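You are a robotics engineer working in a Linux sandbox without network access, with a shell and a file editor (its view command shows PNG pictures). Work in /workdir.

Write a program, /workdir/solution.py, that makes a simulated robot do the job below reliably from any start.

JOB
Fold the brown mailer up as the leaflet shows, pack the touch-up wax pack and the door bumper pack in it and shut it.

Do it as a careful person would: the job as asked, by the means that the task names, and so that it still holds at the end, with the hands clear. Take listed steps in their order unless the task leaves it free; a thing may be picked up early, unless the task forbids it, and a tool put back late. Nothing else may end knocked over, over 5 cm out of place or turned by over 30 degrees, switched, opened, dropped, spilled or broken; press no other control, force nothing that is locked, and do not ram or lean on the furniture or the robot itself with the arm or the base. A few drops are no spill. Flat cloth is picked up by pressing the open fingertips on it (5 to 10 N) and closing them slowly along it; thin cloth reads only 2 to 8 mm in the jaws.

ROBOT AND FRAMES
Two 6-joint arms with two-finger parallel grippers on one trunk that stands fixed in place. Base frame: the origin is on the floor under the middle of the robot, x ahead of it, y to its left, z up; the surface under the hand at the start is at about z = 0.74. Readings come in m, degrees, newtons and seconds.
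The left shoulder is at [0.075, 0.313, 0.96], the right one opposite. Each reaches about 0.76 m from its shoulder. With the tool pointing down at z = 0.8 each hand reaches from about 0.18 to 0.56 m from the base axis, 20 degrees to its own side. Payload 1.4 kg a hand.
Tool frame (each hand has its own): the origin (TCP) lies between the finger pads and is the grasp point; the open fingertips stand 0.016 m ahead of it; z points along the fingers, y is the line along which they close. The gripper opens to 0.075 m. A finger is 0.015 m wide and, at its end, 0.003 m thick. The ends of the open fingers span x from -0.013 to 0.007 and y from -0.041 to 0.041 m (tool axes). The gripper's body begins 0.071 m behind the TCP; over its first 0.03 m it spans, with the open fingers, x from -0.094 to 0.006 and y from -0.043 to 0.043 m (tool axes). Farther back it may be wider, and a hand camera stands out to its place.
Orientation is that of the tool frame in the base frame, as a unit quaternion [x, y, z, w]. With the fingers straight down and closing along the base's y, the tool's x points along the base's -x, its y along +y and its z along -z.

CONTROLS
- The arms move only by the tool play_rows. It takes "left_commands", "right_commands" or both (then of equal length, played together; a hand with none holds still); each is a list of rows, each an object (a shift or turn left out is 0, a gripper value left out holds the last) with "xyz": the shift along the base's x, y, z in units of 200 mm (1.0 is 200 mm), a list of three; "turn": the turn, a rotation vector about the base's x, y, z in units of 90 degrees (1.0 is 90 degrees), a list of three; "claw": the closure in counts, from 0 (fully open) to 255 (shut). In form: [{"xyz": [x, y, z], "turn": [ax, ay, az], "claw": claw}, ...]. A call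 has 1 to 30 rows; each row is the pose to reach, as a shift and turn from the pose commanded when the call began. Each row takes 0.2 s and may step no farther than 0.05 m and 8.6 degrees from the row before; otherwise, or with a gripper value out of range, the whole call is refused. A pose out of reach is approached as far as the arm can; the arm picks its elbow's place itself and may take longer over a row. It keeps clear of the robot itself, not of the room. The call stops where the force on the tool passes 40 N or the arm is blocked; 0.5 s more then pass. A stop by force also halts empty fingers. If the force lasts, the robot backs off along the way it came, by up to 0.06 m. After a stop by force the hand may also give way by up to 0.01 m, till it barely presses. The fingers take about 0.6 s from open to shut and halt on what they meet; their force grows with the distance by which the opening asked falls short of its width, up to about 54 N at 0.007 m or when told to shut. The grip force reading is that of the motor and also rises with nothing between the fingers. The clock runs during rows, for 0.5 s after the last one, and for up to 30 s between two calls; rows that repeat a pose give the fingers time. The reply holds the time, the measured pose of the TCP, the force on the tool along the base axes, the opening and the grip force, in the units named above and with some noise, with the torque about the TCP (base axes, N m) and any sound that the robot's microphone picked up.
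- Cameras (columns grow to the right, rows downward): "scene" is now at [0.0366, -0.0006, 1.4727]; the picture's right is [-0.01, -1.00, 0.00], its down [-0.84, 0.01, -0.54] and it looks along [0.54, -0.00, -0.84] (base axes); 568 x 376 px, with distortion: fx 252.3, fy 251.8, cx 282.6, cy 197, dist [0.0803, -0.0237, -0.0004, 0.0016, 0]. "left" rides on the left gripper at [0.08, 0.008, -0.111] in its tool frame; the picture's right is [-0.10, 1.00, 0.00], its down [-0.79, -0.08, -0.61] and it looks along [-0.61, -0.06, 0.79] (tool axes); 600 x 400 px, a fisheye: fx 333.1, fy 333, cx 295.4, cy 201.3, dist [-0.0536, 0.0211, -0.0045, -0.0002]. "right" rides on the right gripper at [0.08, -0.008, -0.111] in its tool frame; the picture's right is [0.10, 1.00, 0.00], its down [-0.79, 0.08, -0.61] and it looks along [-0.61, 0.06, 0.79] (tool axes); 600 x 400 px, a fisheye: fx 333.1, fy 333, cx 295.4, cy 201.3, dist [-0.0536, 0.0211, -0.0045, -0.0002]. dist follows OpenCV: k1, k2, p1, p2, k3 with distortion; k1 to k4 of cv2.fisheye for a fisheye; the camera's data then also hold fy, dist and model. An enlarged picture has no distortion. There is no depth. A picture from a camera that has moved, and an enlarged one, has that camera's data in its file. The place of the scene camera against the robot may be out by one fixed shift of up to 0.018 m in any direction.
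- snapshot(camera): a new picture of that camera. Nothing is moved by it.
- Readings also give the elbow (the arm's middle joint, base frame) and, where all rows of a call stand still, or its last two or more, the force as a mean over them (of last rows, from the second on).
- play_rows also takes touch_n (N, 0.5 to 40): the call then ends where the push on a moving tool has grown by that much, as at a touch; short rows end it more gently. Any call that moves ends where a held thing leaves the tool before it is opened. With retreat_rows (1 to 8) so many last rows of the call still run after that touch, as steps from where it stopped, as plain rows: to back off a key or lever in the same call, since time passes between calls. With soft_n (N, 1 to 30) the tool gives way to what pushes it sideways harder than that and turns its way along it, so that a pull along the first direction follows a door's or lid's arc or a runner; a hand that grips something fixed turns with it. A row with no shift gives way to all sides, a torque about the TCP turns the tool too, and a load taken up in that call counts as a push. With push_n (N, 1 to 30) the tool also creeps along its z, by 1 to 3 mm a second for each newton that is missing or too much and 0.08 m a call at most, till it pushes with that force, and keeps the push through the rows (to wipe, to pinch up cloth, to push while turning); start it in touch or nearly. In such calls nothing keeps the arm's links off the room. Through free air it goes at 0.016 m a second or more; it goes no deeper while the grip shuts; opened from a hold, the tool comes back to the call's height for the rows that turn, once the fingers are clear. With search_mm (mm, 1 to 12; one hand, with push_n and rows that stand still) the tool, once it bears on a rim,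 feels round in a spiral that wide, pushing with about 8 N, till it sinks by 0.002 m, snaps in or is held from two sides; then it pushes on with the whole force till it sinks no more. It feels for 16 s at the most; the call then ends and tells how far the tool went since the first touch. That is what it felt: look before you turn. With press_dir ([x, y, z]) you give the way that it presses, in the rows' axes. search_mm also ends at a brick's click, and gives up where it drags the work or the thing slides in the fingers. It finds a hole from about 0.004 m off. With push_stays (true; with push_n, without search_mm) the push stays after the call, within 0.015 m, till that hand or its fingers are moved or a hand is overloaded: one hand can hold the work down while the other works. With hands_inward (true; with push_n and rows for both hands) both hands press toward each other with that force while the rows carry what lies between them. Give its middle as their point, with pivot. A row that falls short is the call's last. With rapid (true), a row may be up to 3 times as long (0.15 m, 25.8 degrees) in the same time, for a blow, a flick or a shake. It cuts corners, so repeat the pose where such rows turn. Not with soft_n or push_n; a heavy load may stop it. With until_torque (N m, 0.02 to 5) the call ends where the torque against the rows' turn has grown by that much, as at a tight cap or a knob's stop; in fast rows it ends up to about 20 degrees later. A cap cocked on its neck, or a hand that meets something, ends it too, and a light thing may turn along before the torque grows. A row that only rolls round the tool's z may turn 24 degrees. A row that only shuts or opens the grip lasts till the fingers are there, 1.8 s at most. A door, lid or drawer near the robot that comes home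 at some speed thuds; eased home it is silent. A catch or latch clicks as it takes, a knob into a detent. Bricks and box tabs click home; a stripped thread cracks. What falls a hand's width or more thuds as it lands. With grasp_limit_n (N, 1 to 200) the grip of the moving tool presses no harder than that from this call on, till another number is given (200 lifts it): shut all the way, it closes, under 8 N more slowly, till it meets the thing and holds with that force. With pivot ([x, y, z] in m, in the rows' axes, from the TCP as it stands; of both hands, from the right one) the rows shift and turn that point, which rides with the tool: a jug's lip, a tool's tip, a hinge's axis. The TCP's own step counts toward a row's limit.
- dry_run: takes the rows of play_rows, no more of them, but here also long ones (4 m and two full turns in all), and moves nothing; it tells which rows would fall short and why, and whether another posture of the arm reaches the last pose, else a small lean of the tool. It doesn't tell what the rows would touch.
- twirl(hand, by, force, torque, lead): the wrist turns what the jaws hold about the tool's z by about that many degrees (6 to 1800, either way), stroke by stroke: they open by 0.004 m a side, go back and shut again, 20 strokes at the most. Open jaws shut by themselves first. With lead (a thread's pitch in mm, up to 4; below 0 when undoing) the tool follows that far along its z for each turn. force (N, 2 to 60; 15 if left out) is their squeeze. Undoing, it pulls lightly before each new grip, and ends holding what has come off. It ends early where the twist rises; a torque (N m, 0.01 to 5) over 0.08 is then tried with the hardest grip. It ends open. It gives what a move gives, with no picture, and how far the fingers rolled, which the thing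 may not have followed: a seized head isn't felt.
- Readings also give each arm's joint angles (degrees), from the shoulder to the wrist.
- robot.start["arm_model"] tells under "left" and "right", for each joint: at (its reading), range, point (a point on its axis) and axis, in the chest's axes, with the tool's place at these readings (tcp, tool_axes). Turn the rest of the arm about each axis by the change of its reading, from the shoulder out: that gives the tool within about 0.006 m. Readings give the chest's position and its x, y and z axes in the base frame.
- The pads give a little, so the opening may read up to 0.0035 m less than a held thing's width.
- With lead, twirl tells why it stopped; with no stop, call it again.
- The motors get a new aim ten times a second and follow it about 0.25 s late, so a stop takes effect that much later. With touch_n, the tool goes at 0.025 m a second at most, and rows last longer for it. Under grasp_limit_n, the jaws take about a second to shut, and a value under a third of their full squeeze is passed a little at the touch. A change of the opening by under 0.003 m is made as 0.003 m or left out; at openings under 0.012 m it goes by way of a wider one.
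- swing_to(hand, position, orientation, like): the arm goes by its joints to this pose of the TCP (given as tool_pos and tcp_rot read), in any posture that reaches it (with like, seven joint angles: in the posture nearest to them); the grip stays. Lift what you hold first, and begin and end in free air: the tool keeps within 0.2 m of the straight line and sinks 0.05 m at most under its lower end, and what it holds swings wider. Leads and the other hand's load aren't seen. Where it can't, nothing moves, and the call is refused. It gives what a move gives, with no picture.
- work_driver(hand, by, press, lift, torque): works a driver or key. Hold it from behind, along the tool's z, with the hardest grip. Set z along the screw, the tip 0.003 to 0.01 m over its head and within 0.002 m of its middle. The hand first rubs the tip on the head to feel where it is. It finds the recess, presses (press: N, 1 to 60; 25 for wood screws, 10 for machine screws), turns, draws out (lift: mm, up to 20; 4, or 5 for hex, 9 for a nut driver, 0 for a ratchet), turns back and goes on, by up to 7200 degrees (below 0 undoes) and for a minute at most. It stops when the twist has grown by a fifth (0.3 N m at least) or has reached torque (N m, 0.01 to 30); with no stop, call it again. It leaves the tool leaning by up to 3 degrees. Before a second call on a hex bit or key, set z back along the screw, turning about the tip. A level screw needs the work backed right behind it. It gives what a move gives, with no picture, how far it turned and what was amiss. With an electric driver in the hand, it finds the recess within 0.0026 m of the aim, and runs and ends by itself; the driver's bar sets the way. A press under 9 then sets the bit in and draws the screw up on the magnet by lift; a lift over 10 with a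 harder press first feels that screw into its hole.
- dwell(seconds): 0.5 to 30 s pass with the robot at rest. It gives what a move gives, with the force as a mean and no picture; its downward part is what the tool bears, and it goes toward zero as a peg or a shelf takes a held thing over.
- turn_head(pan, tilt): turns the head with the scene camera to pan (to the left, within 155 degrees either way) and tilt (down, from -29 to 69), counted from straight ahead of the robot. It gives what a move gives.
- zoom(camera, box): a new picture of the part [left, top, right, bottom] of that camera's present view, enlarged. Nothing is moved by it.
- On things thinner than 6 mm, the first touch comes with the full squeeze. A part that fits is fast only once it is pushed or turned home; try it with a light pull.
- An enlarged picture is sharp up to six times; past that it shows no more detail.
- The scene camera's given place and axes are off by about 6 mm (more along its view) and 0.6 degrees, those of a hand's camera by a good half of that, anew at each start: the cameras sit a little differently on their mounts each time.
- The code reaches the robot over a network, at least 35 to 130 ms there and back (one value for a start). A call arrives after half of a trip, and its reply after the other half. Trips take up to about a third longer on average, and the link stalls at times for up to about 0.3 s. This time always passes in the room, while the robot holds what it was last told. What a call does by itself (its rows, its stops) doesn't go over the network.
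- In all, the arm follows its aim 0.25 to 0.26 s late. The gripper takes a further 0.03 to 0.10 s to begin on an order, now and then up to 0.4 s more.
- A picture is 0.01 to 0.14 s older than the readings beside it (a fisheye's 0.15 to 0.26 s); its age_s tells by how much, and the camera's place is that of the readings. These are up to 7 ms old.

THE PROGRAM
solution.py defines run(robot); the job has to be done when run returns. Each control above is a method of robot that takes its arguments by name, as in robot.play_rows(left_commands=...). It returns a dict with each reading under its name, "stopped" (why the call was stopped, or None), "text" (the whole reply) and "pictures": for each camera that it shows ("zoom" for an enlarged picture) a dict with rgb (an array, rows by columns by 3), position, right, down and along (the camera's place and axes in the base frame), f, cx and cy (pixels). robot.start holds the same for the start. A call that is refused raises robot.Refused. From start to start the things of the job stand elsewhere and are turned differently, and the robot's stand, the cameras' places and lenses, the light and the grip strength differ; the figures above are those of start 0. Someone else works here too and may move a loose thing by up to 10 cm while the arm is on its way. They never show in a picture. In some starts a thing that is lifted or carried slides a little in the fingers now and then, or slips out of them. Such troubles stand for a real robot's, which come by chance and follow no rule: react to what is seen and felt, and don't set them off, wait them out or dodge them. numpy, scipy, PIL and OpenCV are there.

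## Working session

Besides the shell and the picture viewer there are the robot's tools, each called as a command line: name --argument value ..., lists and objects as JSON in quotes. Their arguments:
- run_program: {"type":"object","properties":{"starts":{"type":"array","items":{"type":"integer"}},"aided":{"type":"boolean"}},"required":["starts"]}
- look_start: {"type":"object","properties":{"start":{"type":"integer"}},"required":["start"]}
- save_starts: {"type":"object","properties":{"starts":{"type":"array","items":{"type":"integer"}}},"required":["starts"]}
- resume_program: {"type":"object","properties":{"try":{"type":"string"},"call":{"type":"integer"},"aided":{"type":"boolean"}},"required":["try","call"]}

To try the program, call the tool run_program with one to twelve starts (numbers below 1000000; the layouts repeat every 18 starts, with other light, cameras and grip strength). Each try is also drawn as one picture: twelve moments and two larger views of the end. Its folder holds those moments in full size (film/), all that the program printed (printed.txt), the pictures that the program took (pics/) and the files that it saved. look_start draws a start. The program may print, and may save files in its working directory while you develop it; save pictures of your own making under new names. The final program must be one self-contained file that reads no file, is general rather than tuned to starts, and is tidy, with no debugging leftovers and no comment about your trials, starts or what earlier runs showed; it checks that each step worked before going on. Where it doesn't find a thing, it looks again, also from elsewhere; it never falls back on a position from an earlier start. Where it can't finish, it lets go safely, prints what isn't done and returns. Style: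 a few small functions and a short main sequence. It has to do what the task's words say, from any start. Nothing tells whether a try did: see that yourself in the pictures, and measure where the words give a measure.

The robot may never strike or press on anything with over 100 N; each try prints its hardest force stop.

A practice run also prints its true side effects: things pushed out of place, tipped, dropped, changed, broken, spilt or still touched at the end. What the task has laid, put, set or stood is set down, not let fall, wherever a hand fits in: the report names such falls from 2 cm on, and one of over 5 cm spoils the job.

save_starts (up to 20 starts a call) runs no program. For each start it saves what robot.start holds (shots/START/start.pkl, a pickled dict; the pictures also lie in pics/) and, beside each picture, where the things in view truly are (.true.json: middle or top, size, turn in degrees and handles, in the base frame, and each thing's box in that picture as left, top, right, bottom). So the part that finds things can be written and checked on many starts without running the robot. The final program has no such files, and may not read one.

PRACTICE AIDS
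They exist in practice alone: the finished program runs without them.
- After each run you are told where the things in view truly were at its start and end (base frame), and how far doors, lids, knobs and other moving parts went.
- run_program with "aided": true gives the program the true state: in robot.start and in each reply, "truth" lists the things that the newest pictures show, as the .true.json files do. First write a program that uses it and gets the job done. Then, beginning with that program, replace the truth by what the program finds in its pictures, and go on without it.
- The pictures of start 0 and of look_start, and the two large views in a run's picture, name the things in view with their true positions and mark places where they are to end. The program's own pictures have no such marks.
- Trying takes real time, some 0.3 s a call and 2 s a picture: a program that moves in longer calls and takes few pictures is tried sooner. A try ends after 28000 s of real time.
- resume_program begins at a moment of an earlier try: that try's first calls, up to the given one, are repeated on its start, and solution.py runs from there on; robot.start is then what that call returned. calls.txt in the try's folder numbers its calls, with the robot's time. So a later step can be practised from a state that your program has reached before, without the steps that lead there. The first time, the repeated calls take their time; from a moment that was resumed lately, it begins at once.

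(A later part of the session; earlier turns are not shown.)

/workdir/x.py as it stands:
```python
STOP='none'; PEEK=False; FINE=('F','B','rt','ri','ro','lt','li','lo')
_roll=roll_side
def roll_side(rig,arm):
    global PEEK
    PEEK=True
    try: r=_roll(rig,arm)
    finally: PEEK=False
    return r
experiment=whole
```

```bash
cd /workdir; cat src/d_calib.py src/e_steps.py
```

```text
# ---------------------------------------------------------------- finding the mailer, and the hands against it

TABLE_CORNER, TABLE_CELL = np.array([60.0, -640.0]), 2.0
FINGER = np.array([(6.5, 23.5, -52), (6.5, 12, -25), (6.5, 5.7, -8), (6.5, 3.8, 6), (6, 2.3, 15), (6, -0.25, 15),
                   (-5.3, -0.25, 15), (-12.4, -0.25, 8), (-26, -0.25, -11), (-38, -0.25, -31)])


def scene_view(rig, points, margin=25):
    """An enlarged picture around the points, with the scene camera's known error taken out."""
    pixels = rig.overview.project(np.array(points, float))
    middle, size = (pixels.max(0) + pixels.min(0)) / 2, np.ptp(pixels, axis=0) + margin
    whole = np.array(rig.overview.colours.shape[1::-1])
    size = whole * min(1, max(size / whole))
    corner = np.clip(middle - size / 2, 0, whole - size)
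    view = View(rig.call("zoom", camera="scene", box=[*map(int, corner), *map(int, corner + size)])["pictures"]["zoom"])
    view.camera = rig.overview.camera
    return view


def top_view(view, height=0):
    """The picture laid out on a level over the table: rows along x, columns along y."""
    cells = np.moveaxis(np.mgrid[:380, :640], 0, -1) * TABLE_CELL + TABLE_CORNER
    pixels = view.project(np.dstack([cells, np.full(cells.shape[:2], TABLE + height)]))
    return view.sample(pixels), view.shows(pixels)


def band_pass(image):
    return cv2.GaussianBlur(image, (0, 0), 1.2) - cv2.GaussianBlur(image, (0, 0), 5)


def rough_blank(view):
    """The shape at which a drawing of the blank, darker than the table and creased, matches the picture."""
    colours, shown = top_view(view)
    warmth = cv2.blur(colours[..., 0] - colours[..., 2], (3, 3))
    brown = cv2.erode(np.uint8(shown & (warmth > 0.55 * np.median(warmth[shown]))), np.ones((9, 9)))
    image = cv2.copyMakeBorder(np.tanh(band_pass(colours.mean(-1)) / 0.02) * brown, *[160] * 4, cv2.BORDER_CONSTANT)
    guesses = []
    for yaw in range(-180, 180, 3):
        drawing = np.zeros((321, 321), np.float32)
        for panel in PANELS.values():
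            corners = np.int32(16 * (160 + panel.outline @ spin(0, 0, yaw)[1::-1, :2].T / TABLE_CELL))
            cv2.fillPoly(drawing, [corners], -1, shift=4)
            cv2.polylines(drawing, [corners], True, -2, shift=4)
        _, score, _, cell = cv2.minMaxLoc(cv2.matchTemplate(image, band_pass(drawing), cv2.TM_CCORR))
        guesses.append((score, *TABLE_CORNER + TABLE_CELL * np.array(cell[::-1]), yaw))
    _, x, y, yaw = max(guesses)
    return {**dict.fromkeys(PANELS, 0), "left tabs": False, "right tabs": False, "x": x, "y": y, "yaw": yaw}


def shape_model(view, shape, names):
    kinds = placed_marks(shape, view.camera.origin).kinds

    def model(values):
        return placed_marks({**shape, **dict(zip(names, values))}, view.camera.origin, kinds), view.camera
    return model, np.array([shape[name] for name in names], float)


def agreement(view, shape):
    """How much better than by chance the lines of a shape show in the picture, and how well they could."""
    middle, across, evidence, weight = card_evidence(view, placed_marks(shape, view.camera.origin), view.camera, 12)
    gaps = (middle[:, None] - middle) * 700 / view.picture["f"]
    crowd = (abs(np.einsum("ijk,ik->ij", gaps, across)) < 2.5) & (np.linalg.norm(gaps, axis=2) < 9) & (abs(across @ across.T) > 0.9)
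    share = weight / (crowd @ weight + 1e-6)
    return share @ (nearest_peaks(evidence, 2.5)[1] - 0.5 * evidence.mean(1) - 0.3 * weight), share @ weight


def locked(shape, side):
    return shape[f"{side} tabs"]


def loose_creases(shape):
    """The creases that may have given a little, and by how much."""
    loose = {name: 2.5 for name in PANELS if 8 < shape[name] and not any(side in name and locked(shape, side) for side in SIDES)}
    loose.update({f"{side} lid wing": 2.5 for side in SIDES if 8 < shape[f"{side} lid wing"] < 80})
    loose.update({name: 0.7 for name in ("front wall", "back wall") if all(locked(shape, side) for side in SIDES)})
    return {**loose, "lid": 1.5} if shape["back wall"] > 8 else loose


def nearest_shape(view, shape, slip, worked=()):
    """The shape fitted to the picture, for a mailer that may have slipped so far and had these creases worked."""
    spreads = {"x": slip, "y": slip, "yaw": slip / 3, **loose_creases(shape), **dict.fromkeys(worked, 5)}
    names, spread = [*spreads], np.array([*spreads.values()])
    model, expected = shape_model(view, shape, names)
    rough = search(view, model, expected, spread, int(np.clip(3.5 * slip * view.picture["f"] / 700, 30, 110)))
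    model, _ = shape_model(view, {**shape, **dict(zip(names, rough))}, names)
    return {**shape, **dict(zip(names, refine(view, model, rough, spread, tolerances=(4, 3, 2, 2), expected=expected).values))}


def fit_shape(view, guesses, slip, worked=()):
    """The best shape near any of the guesses, with each worked crease tried through its whole swing."""
    def best_of(likeliest, *others):
        return max(likeliest, *others, likeliest, key=lambda shape: agreement(view, shape)[0] + 0.5 * (shape is likeliest))
    best = best_of(*(nearest_shape(view, guess, slip, worked) for guess in guesses))
    for name in worked:
        angles = np.arange(-2, 93 if name == "lid" else 112, 2)
        scores = gaussian_filter1d([agreement(view, {**best, name: angle})[0] for angle in angles], 0.7)
        peaks = angles[(scores == maximum_filter1d(scores, 9)) & (scores >= scores.max() - 2) & (abs(angles - best[name]) > 4)]
        best = best_of(best, *(nearest_shape(view, {**best, name: angle}, 2, worked) for angle in peaks[:4]))
    return best


def park(rig, *arms):
    for pace in 30, 15, 10:
        with suppress(Trouble):
            return rig.move({arm: [Goal(np.array([270, arm.sign * 420, 950.0]), DOWN)] for arm in arms or rig.arms}, pace)
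    raise Trouble("the hands can't be drawn aside")


def shape_view(rig, shapes, margin):
    points = np.vstack([placed_marks(shape, rig.overview.camera.origin).points for shape in shapes])
    return scene_view(rig, points, margin)


def survey(rig, outcomes=({},), worked=(), slip=7):
    """Parks the arms and fits the mailer's shape to a new picture, from the likely changes; if need be all around."""
    def clarity(view, shape):
        rig.agree = getattr(rig, 'agree', []) + [np.divide(*agreement(view, shape))]
        return np.divide(*agreement(view, shape))
    park(rig)
    guesses = [{**rig.shape, **outcome} for outcome in outcomes]
    view = shape_view(rig, guesses, 25 + slip)
    shape = fit_shape(view, guesses, slip, worked)
    if clarity(view, shape) < 0.12:
        view = shape_view(rig, guesses, 90)
        around = [{**guess, "x": guess["x"] + x, "y": guess["y"] + y, "yaw": guess["yaw"] + yaw} for guess in guesses[:2]
                  for x in range(-100, 101, 50) for y in range(-100, 101, 50) for yaw in (-15, 0, 15) if np.hypot(x, y) < 120]
        place = max((nearest_shape(view, guess, 16) for guess in around), key=lambda shape: agreement(view, shape)[0])
        guesses = [{**guess, **{name: place[name] for name in ("x", "y", "yaw")}} for guess in guesses]
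        view = shape_view(rig, guesses, 30)
        shape = fit_shape(view, guesses, 5, worked)
        if clarity(view, shape) < 0.05:
            raise Trouble("the mailer's shape can't be made out")
    rig.shape = shape


def finger_marks():
    """The outline of the open fingers as the hand's camera sees it, in tool axes from the fingertips."""
    rows = []
    for sign in 1, -1:
        outline = (FINGER + (0, OPEN / 2, -TIP)) * (1, sign, 1)
        for a, b in zip(outline, outline[1:]):
            rows += [(a + part * (b - a), (b - a) / 7, sign * unit(np.cross(a - (80, 0, -127), b - a)), EDGE)
                     for part in (0.2, 0.5, 0.8)]
    return Marks(*map(np.array, zip(*rows)))


def find_mount(arm, views):
    """Where a hand's camera truly sits, in tool axes from the fingertips, by the fingers in its pictures."""
    mean = View({**views[-1].picture, "rgb": np.mean([view.picture["rgb"] for view in views], 0)})
    told = Camera((mean.camera.origin - arm.read_tip) @ arm.read_axes, arm.read_axes.T @ mean.camera.axes)
    marks, spread = finger_marks(), np.repeat([3.5, 0.35], 3)

    def model(change):
        return marks, shifted(told, change, told.origin)
    rough = search(mean, model, np.zeros(6), spread, 40, finger_evidence)
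    return model(refine(mean, model, rough, spread, finger_evidence, (3, 2, 2, 1.5)).values)[1]


def sighting(rig, arm, joints, view, mount, wide):
    """What a hand's picture tells: its pose error, how sure that is, and how the unknowns would explain it."""
    tip, axes, pivots, shafts = arm.chain(joints + arm.bend(joints))
    camera = Camera(tip + axes @ mount.origin, axes @ mount.axes)
    marks = placed_marks(rig.shape, camera.origin, MARKS.kinds)
    pixels = view.project(marks.points, camera)
    view.mask_strangers(pixels[view.shows(pixels)])

    def model(change):
        return marks, shifted(camera, change, tip)
    change = np.zeros(6)
    for spread, reach in [((9, 3.2), 80), ((3, 1.2), 30)] if wide else []:
        change = search(view, model, change, np.repeat(spread, 3), reach)
    fit = refine(view, model, change, np.repeat([8, 4], 3), tolerances=(4, 3, 2, 2))
    sureness = np.linalg.inv(2 * np.linalg.inv(fit.information) + np.diag(np.repeat([0.4, 0.08], 3) ** 2))
    slopes, first = np.zeros((6, 21)), 3 + 9 * rig.arms.index(arm)
    slopes[:2, :2] = -np.eye(2)
    slopes[:, 2] = [*np.radians([tip[1] - rig.shape["y"], rig.shape["x"] - tip[0]]), 0, 0, 0, -1]
    slopes[:, first:first + 6] = np.hstack([np.radians(np.cross(shafts, tip - pivots)), shafts]).T
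    slopes[3:, first + 6:first + 9] = axes
    return fit.values, sureness, slopes


def fit_hands(rig, shots, mounts):
    """Fits the mailer's place, the joints' offsets and the cameras' tilts to the pictures; the share that agree."""
    prior = np.diag(1 / np.array([12, 12, 1.5] + 2 * [1.5, 2.5, 2.5, 3, 2, 3, 0.3, 0.3, 0.3]) ** 2)
    total = np.zeros(21)
    for wide in True, False, False:
        errors, sureness, slopes = map(np.array, zip(*(sighting(rig, *shot, mounts[shot[0]], wide) for shot in shots)))
        trust = np.ones(len(shots))
        for scale in 400, 200, 100, 50, 30, 30, 30:
            weighted = np.einsum("n,nij,nik->njk", trust, slopes, sureness)
            step = np.linalg.solve(prior + (weighted @ slopes).sum(0), np.einsum("njk,nk", weighted, errors) - prior @ total)
            misses = errors - slopes @ step
            trust = 1 / (1 + (np.einsum("ni,nij,nj->n", misses, sureness, misses) / scale) ** 2)
        total += step
        rig.shape.update({name: rig.shape[name] + change for name, change in zip(("x", "y", "yaw"), step)})
        for arm, change in zip(rig.arms, step[3:].reshape(2, 9)):
            arm.offsets = arm.offsets + change[:6]
            mounts[arm] = shifted(mounts[arm], np.r_[0, 0, 0, change[6:]], np.zeros(3))
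    return trust


def take_shots(rig, arm):
    """Pictures of the blank from the postures in which the hand will work."""
    shots = []
    for x, y, height, lean, pitch, turn in ((380, 150, 110, 10, 0, 0), (430, 170, 80, 45, 0, 0), (340, 200, 90, 40, 0, 20),
                                            (340, 90, 80, 20, 0, 30), (330, 20, 100, 0, 10, 30), (410, 0, 80, 25, 0, 0),
                                            (440, 80, 120, 45, 15, 10), (370, 110, 75, 0, 20, -10),
                                            (400, 130, 90, 0, 40, -90), (310, 50, 80, -15, 25, -90)):
        tip = np.array([x, arm.sign * y, TABLE + height])
        rig.move({arm: [Goal(tip, posture(arm, lean, pitch, turn), jaws=OPEN)]})
        shots.append((arm, arm.joints, View(rig.call("snapshot", camera=arm.side)["pictures"][arm.side])))
    return shots, find_mount(arm, [view for _, _, view in shots])


def find_blank(rig, tilt):
    """Finds the flat blank with the head at a tilt; returns the picture."""
    rig.call("turn_head", pan=0, tilt=tilt)
    rig.overview = View(rig.call("snapshot", camera="scene")["pictures"]["scene"])
    guess = rough_blank(scene_view(rig, [(x, y, TABLE) for x in (150, 740) for y in (-330, 330)], 0))
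    view = shape_view(rig, [guess], 25)
    view.mask_strangers(view.project(placed_marks(guess, view.camera.origin).points))
    rig.shape = nearest_shape(view, guess, 6)
    return view


def fit_scene_camera(rig, view):
    """Corrects the scene camera's place so that it sees the blank where the hands do."""
    marks, pivot = placed_marks(rig.shape, view.camera.origin), np.array([rig.shape["x"], rig.shape["y"], TABLE])

    def model(change):
        return marks, shifted(view.camera, change, pivot)
    spread = np.array([15, 15, 15, 0.8, 0.8, 1.5])
    rig.overview.camera = model(refine(view, model, search(view, model, np.zeros(6), spread, 60), spread).values)[1]


def calibrate(rig):
    """Finds the blank, and by it the errors of the arms and cameras; again if it was moved meanwhile."""
    park(rig)
    for tilt in 62, 66, 58:
        view, shots, mounts = find_blank(rig, tilt), [], {}
        for arm in rig.arms:
            arm.offsets = np.zeros(6)
            more, mounts[arm] = take_shots(rig, arm)
            shots += more
            park(rig, arm)
        trust = fit_hands(rig, shots, mounts)
        fit_scene_camera(rig, view)
        for arm in rig.arms:
            arm.goal, arm.mount = Goal(*arm.true_pose(arm.aim)), mounts[arm]
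        before = rig.shape
        with suppress(Trouble):
            survey(rig)
            log('trust', np.sort(trust)[:8], 'moved', [rig.shape[k] - before[k] for k in ('x', 'y', 'yaw')], 'offs', rig.left.offsets, '|', rig.right.offsets)
            if np.median(trust) > 0.5 and max(abs(rig.shape[name] - before[name]) for name in ("x", "y", "yaw")) < 3:
                return
    raise Trouble("the flat mailer is not to be made out")


# ---------------------------------------------------------------- moving and holding the mailer

def on_table(shape, point):
    return spin(0, 0, shape["yaw"]) @ point + (shape["x"], shape["y"], TABLE)


def outreach(arm, tip):
    """How far a place is from an arm's shoulder, seen from above."""
    return np.linalg.norm((tip - arm.pivots[0])[:2])


def sliding_spots(rig, target):
    """A spot on the card for each hand: far apart, and in easy reach before and after the slide."""
    def strain(arm, spot):
        places = [on_table(shape, spot) for shape in (rig.shape, target)]
        return max(max(0, 3 * (280 - tip[0]), outreach(arm, tip) - 510, -arm.sign * tip[1]) for tip in places)
    spots = [(0, 195), (0, 125), (30, 125)] + ([(-88, 118), (88, 118), (185, 108)] if rig.shape["back wall"] < 10 else [])
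    pairs = [(np.array([*a, CARD]), np.array([b[0], -b[1], CARD])) for a in spots for b in spots]
    best = max(pairs, key=lambda pair: np.linalg.norm(pair[0] - pair[1]) - 5 * sum(map(strain, rig.arms, pair)))
    return dict(zip(rig.arms, best))


def slide(rig, target):
    """Presses a fingertip on either side of the mailer and slides it to the target x, y and yaw."""
    start, target = rig.shape, {**rig.shape, **target}
    stages = [{name: start[name] + part * (target[name] - start[name]) for name in ("x", "y", "yaw")}
              for part in np.linspace(0, 1, 7)]
    routes = {}
    for arm, spot in sliding_spots(rig, target).items():
        tips = [on_table(stage, spot) for stage in stages]
        pulls = 4 * unit(np.gradient(tips, axis=0)) - 8 * UP
        route = [(tips[0] + 70 * UP, 0 * UP), (tips[0] + 10 * UP, 0 * UP), (tips[0], -8 * UP), *zip(tips, pulls)]
        routes[arm] = [Goal(tip, posture(arm, 15, np.clip((outreach(arm, tip) - 400) / 6, 0, 25), -10), force, 0) for tip, force in route]
    rig.move({arm: route[:1] for arm, route in routes.items()})
    rig.move({arm: route[1:] for arm, route in routes.items()}, 7)
    let_go(rig, *rig.arms)


def let_go(rig, *arms, lift=90):
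    """Eases the fingertips' push off where they stand, opens them if they pinch, and draws them back."""
    def route(arm):
        tip, axes, jaws = arm.true_pose()[0], arm.goal.axes, 30 * (arm.width > 1)
        return [Goal(tip, axes, -5 * UP), *[Goal(tip + 2 * UP, axes, jaws=jaws)] * 3, Goal(tip - lift * axes[:, 2], axes)]
    rig.move({arm: route(arm) for arm in arms}, 12)


def hold(rig, arm, spot, axes, force=(0, 0, -20)):
    """Presses the card to the table with a fingertip."""
    rig.move({arm: [rig.goal((*spot, 110), axes)]})
    rig.move({arm: [rig.goal((*spot, 14), axes)]}, 15)
    rig.move({arm: [rig.goal((*spot, CARD), axes, push) for push in (0 * UP, -8 * UP, force)]}, 4)


def on_flap(rig, name, angle, reach, along, behind=0):
    """In the mailer's frame: the point so far from a flap's crease, along it and behind it, with the flap at an angle."""
    _, hinge, outward, _ = PANELS[name]
    axes, origin = panel_frames({**rig.shape, name: angle, "x": 0, "y": 0, "yaw": 0})[name]
    return origin + axes @ (hinge + reach * outward + along * abs(outward[[1, 0, 2]]) - behind * UP) - TABLE * UP


def pad_goal(rig, point, axes, toward, force=(0, 0, 0), jaws=40):
    """A goal that puts one finger's end at a point, with the other finger toward the given side of it."""
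    return rig.goal(point + axes[:, 1] * np.sign(axes[:, 1] @ toward) * jaws / 2, axes, force, abs(jaws))


def pry(rig, arm, name, width, along, axes, force, rise):
    """Lifts a flat flap's edge by the friction of a finger's pad till it stays ajar, then gets the pad under it."""
    inward, edge = -PANELS[name].outward, on_flap(rig, name, 0, width, along, CARD / 2)

    def pad(point, push=(0, 0, 0)):
        return pad_goal(rig, point, axes, inward, push)

    def missed():
        return (arm.true_pose()[0] - arm.goal.tip) @ spin(0, 0, rig.shape["yaw"])

    def landing(push):
        return [pad(edge - 9 * inward + 10 * UP), pad(edge - 9 * inward, -2.5 * UP), pad(edge, push * inward - 2.5 * UP)]

    def lifted(angle):
        radial, rising = cos(angle) * inward - sin(angle) * UP, sin(angle) * inward + cos(angle) * UP
        return pad(edge + width * (inward - radial) + give * radial, force * (radial + min(0.5, angle / 30) * rising))
    rig.move({arm: [pad(edge - 12 * inward + 70 * UP)]})
    rig.move({arm: [pad(edge - 12 * inward + 12 * UP), pad(edge - 12 * inward - 4 * UP, -4 * UP)]}, 6)
    edge[2] += missed()[2] - 4
    log('pry', name, 'table', edge[2], missed())
    rig.move({arm: landing(force)}, 6)
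    start, give = rig.place_of(arm), missed() @ inward
    log('  miss', missed())
    for arc in (3, 10, 20), (28,), (36,), (44,), (52,):
        rig.move({arm: [*map(lifted, arc)]}, 4)
        log('  ', arc[-1], rig.place_of(arm) - start)
        if rig.place_of(arm)[2] - start[2] > rise:
            break
    rig.call("dwell", seconds=4); show(rig, arm, 'pry')
    rig.move({arm: [pad(edge - 10 * inward + 20 * UP), *landing(2)]}, 6)
    show(rig, arm, 'bite')


def push_goal(rig, name, angle, reach, along, behind, axes, force, jaws=0):
    """A goal that pushes a flap shut: with the closed fingers, or with the pad of the trailing one if they are open."""
    point, beyond = (on_flap(rig, name, angle, reach, along, depth) for depth in (behind, behind - 1))
    return pad_goal(rig, point, axes, -PANELS[name].outward, force * (beyond - point), jaws)


def rim_goal(rig, name, angle, width, along, axes, force, overlap=16):
    """A goal that pushes a flap shut with the pad of one open finger, which reaches so far past the flap's edge."""
    edge, face, beyond = (on_flap(rig, name, angle, width - back, along, depth) for back, depth in ((0, 1.5), (overlap, 1.5), (0, 0.5)))
    point = edge + overlap * axes[:, 2] if axes[:, 2] @ (beyond - edge) < 0 else face
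    point[2] = max(point[2], 4)
    return pad_goal(rig, point, axes, -PANELS[name].outward, force * (beyond - edge), 26)


def push_along(rig, arm, route, force, most):
    """Follows goals whose forces are of unit size, pushing as hard as it takes; the holding hand braces against it."""
    holder, held = rig.other(arm), rig.other(arm).goal
    for goal in route:
        for _ in range(3):
            brace = held._replace(force=held.force - 0.6 * force * goal.force * (1, 1, 0))
            rig.move({arm: [goal._replace(force=force * goal.force)], holder: [brace]}, 8)
            lag, spare = (goal.tip - arm.true_pose()[0]) @ goal.force, most - force
            force = np.clip(force + lag / 4 + most / 20, 0, most)
            show(rig, arm, 'f%.1f' % force)
            if lag < 5 or spare < 0.5:
                break
    return held


def overbend(rig, arm, route, force, most):
    """Follows a route that folds a flap well past square, waits for the crease to take a set, and eases back."""
    held = push_along(rig, arm, route, force, most)
    rig.call("dwell", seconds=8); peek(rig, 'bent', (0, 0, 50), 220)
    back = [goal._replace(force=0 * UP) for goal in route[-2:len(route) // 3:-1]]
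    rig.move({arm: back, rig.other(arm): [held]}, 10)


def draw_back(rig, arm, distance=80):
    """Draws the fingers back along their length."""
    rig.move({arm: [arm.goal._replace(tip=arm.goal.tip - distance * arm.goal.axes[:, 2], force=0 * UP)]}, 15)


def enter(rig, arm, goal, distance=80):
    """Brings the fingers to a goal along their length."""
    rig.move({arm: [goal._replace(tip=goal.tip - distance * goal.axes[:, 2], force=0 * UP)]})
    rig.move({arm: [goal]}, 12)


def hold_floor(rig, arm):
    hold(rig, arm, (-17, arm.sign * 25), posture(arm, 9, 18), -19 * UP)


def wall_grip(rig, arm, height, press=0, jaws=0, pitch=38):
    """A goal with the fingers on either side of a side wall."""
    return rig.goal((-3, arm.sign * 90, height), posture(arm, 0, pitch), press * np.array([0.2, 0, -1]), jaws)


def hold_side_flap(rig, arm, u):
    hold(rig, arm, (u, arm.sign * 138), posture(arm, 39, -4), -18 * UP)
```

```bash
cd /workdir; cat src/f_fold.py src/i_main.py src/x.py
```

```text
# ---------------------------------------------------------------- folding the box

def lift_lid(rig):
    """Takes the flat lid by its right wing and lifts it till the back wall stays ajar."""
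    left, right, wing = *rig.arms, "right lid wing"

    def grip(angle, jaws=0, force=0):
        rig.shape["back wall"] = angle
        axes = spin(0, -angle, 0) @ posture(right, 38, 15 - 0.55 * angle)
        return rig.goal(on_flap(rig, wing, 52, 24, 172), axes, force * np.array([-sin(angle), 0, cos(angle)]), jaws)
    hold(rig, left, (175, 55), posture(left, 10, 15), (0, -2, -17))
    pry(rig, right, wing, 53.4, 190, posture(right, 10, 20), 7, 23)
    arc = [push_goal(rig, wing, angle, reach, along, CARD / 2, posture(right, lean, 18), 2.5, 40)
           for angle, reach, along, lean in ((5, 45, 190, 10), (20, 45, 190, 10), (35, 42, 188, 14), (50, 36, 182, 24))]
    rig.move({right: [*arc, grip(0, 12), *[grip(0)] * 4]}, 6, grasp_limit_n=15); show(rig, right, 'pinch'); peek(rig, 'pinch', (90, -60, 50), 170)
    let_go(rig, left)
    hold(rig, left, (-15, 62), posture(left, 38, roll=90), -13 * UP)
    rig.move({right: [grip(angle, 0, 2) for angle in range(12, 97, 12)]}, 8)
    rig.call("dwell", seconds=5); show(rig, right, 'lifted'); peek(rig, 'lifted', (90, -60, 50), 170)
    rig.move({right: [grip(80), grip(65), grip(58), grip(58, 30)]}, 8, grasp_limit_n=200)
    draw_back(rig, right)
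    let_go(rig, left)


def bend_back_wall(rig):
    """Gets behind the lid and pushes the back wall over."""
    left, right, ajar = *rig.arms, rig.shape["back wall"]

    def behind(angle, gap, lean, v=-52, force=1):
        return push_goal(rig, "back wall", angle, 102, v, gap, posture(right, lean, 4), force)
    hold_side_flap(rig, left, -15)
    beside = behind(ajar, 55, 55, -175, 0)
    rig.move({right: [beside._replace(tip=beside.tip + (0, -20, 60)), beside]})
    rig.move({right: [behind(ajar, 55, 55, force=0)]}, 15); show(rig, right, 'under'); peek(rig, 'under', (90, -60, 50), 170)
    route = [behind(*stage) for stage in ((52, 28, 55), (70, 15, 55), (90, 7, 52), (110, 4, 45), (125, 3, 40), (135, 3, 35), (144, 3, 30))
             if stage[0] > ajar]
    overbend(rig, right, route, 1, 3)
    rig.move({right: [behind(70, 20, 55, force=0)]}, 10)
    draw_back(rig, right)
    let_go(rig, left)


def crack_front_wall(rig):
    """Holds the front wall flat and tips the rest up by the right wing, till the crease between them stays ajar."""
    left, right, wing = *rig.arms, "right lid wing"
    crease, back, ajar = on_flap(rig, "front wall", 0, 0, 0), rig.shape["back wall"], min(rig.shape[wing], 35)

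    def grip(tilt, jaws=0, force=0, bent=-3):
        rig.shape["back wall"] = back - 0.36 * tilt
        tipped, arm = spin(0, -tilt, 0), on_flap(rig, wing, bent, 26, 182) - crease
        axes = tipped @ spin(0, 90 - rig.shape["back wall"], 0) @ posture(right, 48, 0, 0.6 * bent, 90)
        return rig.goal(crease + tipped @ arm, axes, force * tipped @ unit(np.cross(arm, (0, 1, 0))), jaws)
    hold(rig, left, (-90, 25), posture(left, 44, 0, 30, 115), -15 * UP)
    enter(rig, right, grip(0, 60, 0, ajar))
    rig.move({right: [grip(0)] * 5}, 8, grasp_limit_n=15); show(rig, right, 'pinch'); peek(rig, 'pinch', (0, 0, 80), 220)
    rig.move({right: [grip(tilt, 0, 1.5) for tilt in range(10, 51, 10)]}, 8)
    rig.call("dwell", seconds=6); show(rig, right, 'tipped'); peek(rig, 'tipped', (0, 0, 80), 220)
    rig.move({right: [grip(38), grip(27)]}, 8)
    let_go(rig, left)
    draw_back(rig, left, 60); peek(rig, 'free', (0, 0, 80), 220)
    rig.move({right: [grip(15), grip(0), grip(0, 40)]}, 8, grasp_limit_n=200)
    draw_back(rig, right)


def bend_front_wall(rig):
    left, right, ajar = *rig.arms, rig.shape["front wall"]

    def behind(angle, force=1):
        return rim_goal(rig, "front wall", angle, 62.4, 20, posture(right, -33 + angle / 12, 37, -90), force)
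    hold(rig, left, (22, 64), posture(left, 45, 0, 3, 92), -22 * UP)
    under = behind(ajar - 4, 0)
    rig.move({right: [under._replace(tip=under.tip + (-12, 0, 80))]})
    rig.move({right: [under._replace(tip=under.tip + (-12, 0, 0)), under]}, 10)
    overbend(rig, right, [behind(angle) for angle in range(35, 146, 11) if angle > ajar], 2, 8)
    draw_back(rig, right)
    let_go(rig, left)


def swing_flap(rig, arm, name, along, posture_at, most):
    """Pushes a small flap of an upright panel from behind till it is well past square."""
    route = [push_goal(rig, name, angle, 42, along, 4, posture_at(angle), 1)
             for angle in np.r_[np.linspace(rig.shape[name] - 18, 70, 5), 90, 110, 130, 146]]
    enter(rig, arm, route[0]._replace(force=0 * UP), 60); show(rig, arm, 'entered')
    overbend(rig, arm, route[1:], 0.5, most)
    draw_back(rig, arm)


def fold_ears(rig, arm):
    """Folds the ears on an arm's side in, while the other arm holds the side flap across from them."""
    def from_behind(angle):
        return posture(arm, 59, 0, np.clip(0.3 * angle - 9, 0, 34), 25 - angle / 6)
    hold_side_flap(rig, rig.other(arm), -8)
    for end, along, posture_at in ("back", 73, from_behind), ("front", -71, lambda _: posture(arm, 47, roll=90)):
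        if rig.shape[f"{arm.side} {end} ear"] < 76:
            swing_flap(rig, arm, f"{arm.side} {end} ear", along, posture_at, 3)
    let_go(rig, rig.other(arm))


def side_panels(arm):
    return [f"{arm.side} {part}" for part in ("outer wall", "wall top", "inner wall")]


def raise_side(rig, arm):
    """Pries the end of a side flap up and lifts it till the outer wall stays half up."""
    outer, top, inner = side_panels(arm)

    def rim(raised, curled, lean):
        rig.shape.update({outer: raised, top: curled / 2})
        return rim_goal(rig, inner, curled / 2, 60.6, 0, posture(arm, lean, 10), 1)
    hold_floor(rig, rig.other(arm))
    pry(rig, arm, top, 67.4, 0, posture(arm, 10, 10), 5, 38); peek(rig, 'pried', (0, arm.sign * 120, 30), 170)
    overbend(rig, arm, [rim(*stage) for stage in ((3, 22, 20), (15, 28, 30), (30, 33, 30), (45, 37, 30), (60, 40, 30), (75, 42, 30))], 1, 4)
    draw_back(rig, arm)
    let_go(rig, rig.other(arm))


def press_ears(rig, arm):
    """Presses on the top edges of both ears on an arm's side and draws them together, which stands their walls upright."""
    def on_ears(height, jaws, press=0):
        return rig.goal((2.7, arm.sign * inboard, height), posture(arm, 51, 0, 3 - rig.shape["yaw"], -90), -press * UP, jaws)
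    inboard = 76 + np.mean([30 * cos(rig.shape[f"{arm.side} {end} ear"]) for end in ("front", "back")])
    rig.move({arm: [on_ears(135, OPEN)]})
    rig.move({arm: [on_ears(76, OPEN), on_ears(65, OPEN), on_ears(65, OPEN, 17)]}, 6); show(rig, arm, 'on ears'); peek(rig, 'on ears', (0, 0, 60), 150)
    rig.move({arm: between(arm.goal, on_ears(54.5, 31, 18), 9)}); show(rig, arm, 'drawn'); peek(rig, '', (0, 0, 60), 150)
    rig.move({arm: [on_ears(55, 34.5, 16)] * 2}); show(rig, arm, 'eased'); peek(rig, '', (0, 0, 60), 150)


def inner_wall_goal(rig, arm, raised, curled, lean, jaws=60, reach=41, gap=3.5, force=1):
    """A goal with one finger's pad on the inner wall and the other finger behind the outer wall."""
    outer, top, inner = side_panels(arm)
    rig.shape.update({outer: raised, top: curled / 2})
    along, pitch = (np.interp(curled, (60, 100), ends) for ends in ((5, 19), (42, 49)))
    return push_goal(rig, inner, curled / 2, reach, along, gap, posture(arm, lean, pitch), force, -jaws)


def level_inner_wall(rig, arm):
    """Stands the outer wall upright by pushing the inner wall over till it lies level above the box."""
    raised, top, inner = (rig.shape[name] for name in side_panels(arm))
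    raised, curled = min(raised, 55), min(top + inner, 112)
    stages = (55, 35, 35), (69, 45, 32), (78, 58, 29), (81, 75, 26), (81, 93, 23)
    if curled > 75:
        stages = [(angle, 112, 100 - angle, 54) for angle in (65, 75, 85, 90)]
    hold_floor(rig, rig.other(arm))
    enter(rig, arm, inner_wall_goal(rig, arm, raised, curled, 35, gap=18, force=0), 60)
    push_along(rig, arm, [inner_wall_goal(rig, arm, *stage) for stage in stages], 1.5, 6); peek(rig, 'level', (0, arm.sign * 40, 60), 150)
    let_go(rig, rig.other(arm))


def click_tabs(rig, arm):
    """Sinks astride the double wall till the palm presses on its top, and pinches it till the tabs click into their slots.

    A firm pinch brings the tabs over the slots but holds the inner wall up, so the jaws shut and open by turns.
    """
    def astride(height, press, jaws):
        return rig.goal((26, arm.sign * 89.5, height), posture(arm, 0, 50), -press * UP, jaws)._replace(lever=PALM)
    closing = [inner_wall_goal(rig, arm, 90, *stage, 2, 0) for stage in ((156, -11, 32, 36), (170, -6, 17, 35))]
    rig.move({arm: closing[:1]}, 4)
    rig.move({arm: [closing[1], astride(31, 0, 13), astride(20, 11, 14)]}, 2); show(rig, arm, 'down'); peek(rig, '', (0, arm.sign * 40, 60), 150)
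    height = np.clip(rig.place_of(arm)[2], 19, 25)
    for most in 17, 19, 22, 22, 24:
        for press, jaws in (10, 14), (10, 0), (most, 0), (most, 14):
            if not rig.clicks:
                rig.move({arm: [astride(height, press, jaws)] * 3}, 3); show(rig, arm, 'press%d j%.1f g%.0f' % (press, jaws, arm.squeeze)); peek(rig, '', (0, arm.sign * 40, 60), 150)


def roll_side(rig, arm):
    """Rolls the inner wall down with one finger while the other backs the outer wall, and locks it."""
    trapped = rig.shape[f"{arm.side} wall top"] + rig.shape[f"{arm.side} inner wall"] > 160 or arm is rig.left
    level_inner_wall(rig, arm)
    if not trapped:
        press_ears(rig, rig.left)
    rolling = [inner_wall_goal(rig, arm, 90, *stage, 38, 2, 3) for stage in ((100, 20, 52), (118, 11, 47), (140, 0, 37))]
    rig.clicks = 0
    with suppress(Trouble):
        rig.move({arm: [goal._replace(force=goal.force * UP) for goal in rolling]}, 4, grasp_limit_n=200); show(rig, arm, 'rolled'); peek(rig, '', (0, arm.sign * 40, 60), 150)
        click_tabs(rig, arm)
    let_go(rig, arm, lift=10)
    if not rig.clicks:
        unrolling = [*rolling[::-1], inner_wall_goal(rig, arm, 70, 100, 35, OPEN)]
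        rig.move({arm: [goal._replace(force=0 * UP) for goal in unrolling]}, 6); peek(rig, 'unrolled', (0, arm.sign * 40, 60), 150)
    rig.move({arm: [arm.goal._replace(tip=arm.goal.tip + 80 * UP)]}, 15)
    if not trapped:
        let_go(rig, rig.left)
    if rig.clicks:
        return {f"{arm.side} tabs": True, **dict(zip(side_panels(arm), (90, 80, 100))), "front wall": 88, "back wall": 86}


# ---------------------------------------------------------------- the job

TRIES = 4
Stand = namedtuple("Stand", "x y yaw slack")
FOR_TIPPING = Stand(408, 0, -10, (10, 25, 4.5))
FOR_FRONT_WALL = Stand(413, 0, -4, (11, 25, 9))
FOR_EARS = Stand(402, 0, -3, (14, 25, 6))
FOR_SIDES = Stand(410, 0, -3, (14, 30, 5))
FOR_FLAPS = Stand(384, 0, 0, (12, 25, 6))
FOR_SHUTTING = Stand(370, 10, 15, (10, 20, 5))


def back_off(rig):
    """Lets go of whatever the hands hold or press, setting a pack down first."""
    for arm in sorted(rig.arms, key=lambda arm: -arm.true_pose()[0][2]):
        for _ in range(3):
            with suppress(Trouble):
                for pack in PACKS:
                    if holds(arm, pack):
                        draw_back(rig, arm)
                        lay_aside(rig, arm, pack)
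                if arm.true_pose()[0][2] < TABLE + 200 or abs(arm.true_pose()[0][1]) < 300:
                    let_go(rig, arm)
                break


def attempt(rig, action, *arguments):
    """Runs an action, which may use the shape as it likes, and backs off if it fails."""
    before = dict(rig.shape)
    try:
        mark(rig, action, arguments)
        return action(rig, *arguments)
    except Trouble as trouble:
        print(f"{action.__name__}: {trouble}"); log('TROUBLE', trouble)
        back_off(rig)
    finally:
        rig.shape = before


def bring_to(rig, stand):
    """Moves the mailer till it is near the x, y and yaw at which the next step is in reach."""
    target = dict(zip(("x", "y", "yaw"), stand))
    for _ in range(2 * TRIES):
        misses = np.array([target[name] - rig.shape[name] for name in target])
        if (abs(misses) < stand.slack).all():
            return
        attempt(rig, carry_box if rig.shape["front wall"] > 60 else slide, target)
        ways = [dict(zip(target, stand[:3] - short * misses)) for short in (0.1, 0.4, 1)]
        survey(rig, ways, slip=12)
    raise Trouble("the mailer won't be moved into reach")


def fold(rig, action, arms, stand, creases, failures=()):
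    """Repeats an action till its creases are seen bent far enough. Each crease has its least and its usual angle."""
    for tries in range(TRIES + 1):
        if all(rig.shape[name] >= least for name, (least, _) in creases.items()):
            return
        if tries < TRIES:
            bring_to(rig, stand)
            certain = attempt(rig, action, *arms)
            if certain:
                survey(rig, [certain])
            else:
                survey(rig, [{name: usual for name, (_, usual) in creases.items()}, *failures, {}], [name for name in creases if name in PANELS])
    raise Trouble(f"the {[*creases][0]} stays unfolded")


def clear_table(rig):
    """Moves the packs that lie where the side flaps will be."""
    for pack in PACKS:
        for _ in range(TRIES):
            place = find_pack(rig, pack)
            if abs(place.middle[1]) - (pack.length * abs(sin(place.yaw)) + pack.width * abs(cos(place.yaw))) / 2 > 265:
                break
            attempt(rig, clear_pack, pack, place)
            survey(rig)


def fold_box(rig):
    lying = placed_marks(rig.shape, rig.overview.camera.origin).points[:, 0]
    if not hasattr(rig, 'near'): rig.near = np.clip(max(min(lying.max() - 270, 350), lying.min() + 65), 295, 362), 0, 0
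    near = Stand(*rig.near, (12, 25, 5))
    fold(rig, lift_lid, (), near, {"back wall": (22, 37), "right lid wing": (-9, 30)}, [{"right lid wing": 20}])
    fold(rig, bend_back_wall, (), near, {"back wall": (62, 79), "right lid wing": (-9, 30)})
    fold(rig, crack_front_wall, (), FOR_TIPPING, {"front wall": (17, 25), "back wall": (0, 75), "right lid wing": (-9, 13)})
    fold(rig, bend_front_wall, (), FOR_FRONT_WALL, {"front wall": (68, 83)})
    for arm in rig.right, rig.left:
        ears = {f"{arm.side} front ear": (70, 90), f"{arm.side} back ear": (70, 85)}
        fold(rig, fold_ears, [arm], FOR_EARS, ears)
    for arm in rig.right, rig.left:
        outer, top, inner = side_panels(arm)
        fold(rig, raise_side, [arm], FOR_SIDES, {outer: (32, 46), top: (-9, 8)}, [{top: 20}])
        unlatched = [{outer: a, top: b, inner: c, "front wall": 84, "back wall": 84} for a, b, c in ((90, 70, 109), (54, 48, 64), (51, 45, 5))]
        fold(rig, roll_side, [arm], FOR_SIDES, {f"{arm.side} tabs": (True, False)}, unlatched)


def fill_box(rig):
    for layer, pack in enumerate(PACKS):
        if pack.name in rig.packed: continue
        level = CARD + layer * PACK_HEIGHT
        for _ in range(TRIES + 1):
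            bring_to(rig, FOR_FLAPS)
            attempt(rig, stow_pack, pack, level)
            survey(rig)
            if lies_in_box(rig, pack, level):
                rig.packed.append(pack.name)
                break
        else:
            raise Trouble(f"the {pack.name} is not in the box")


def shut_box(rig):
    if rig.shape['tuck flap'] < 35:
      for arm in rig.arms:
        fold(rig, fold_wing, [arm], FOR_FLAPS, {f"{arm.side} lid wing": (85, 90)})
    fold(rig, fold_tuck, [rig.right], FOR_FLAPS, {"tuck flap": (30, 46)})
    ajar = [{"lid": lid, "tuck flap": tuck} for lid, tuck in ((70, 103), (50, 64), (35, 64), (20, 64))]
    fold(rig, shut_lid, (), FOR_SHUTTING, {"lid": (86, 91), "tuck flap": (0, 88)}, ajar)


def run(robot):
    rig = Rig(robot)
    try:
        calibrate(rig)
        clear_table(rig)
        fold_box(rig)
        fill_box(rig)
        shut_box(rig)
        print("The mailer is folded, packed and shut.")
    except (Trouble, robot.Refused) as trouble:
        print(f"The job is not done: {trouble}.")
        back_off(rig)cat: src/x.py: No such file or directory
```

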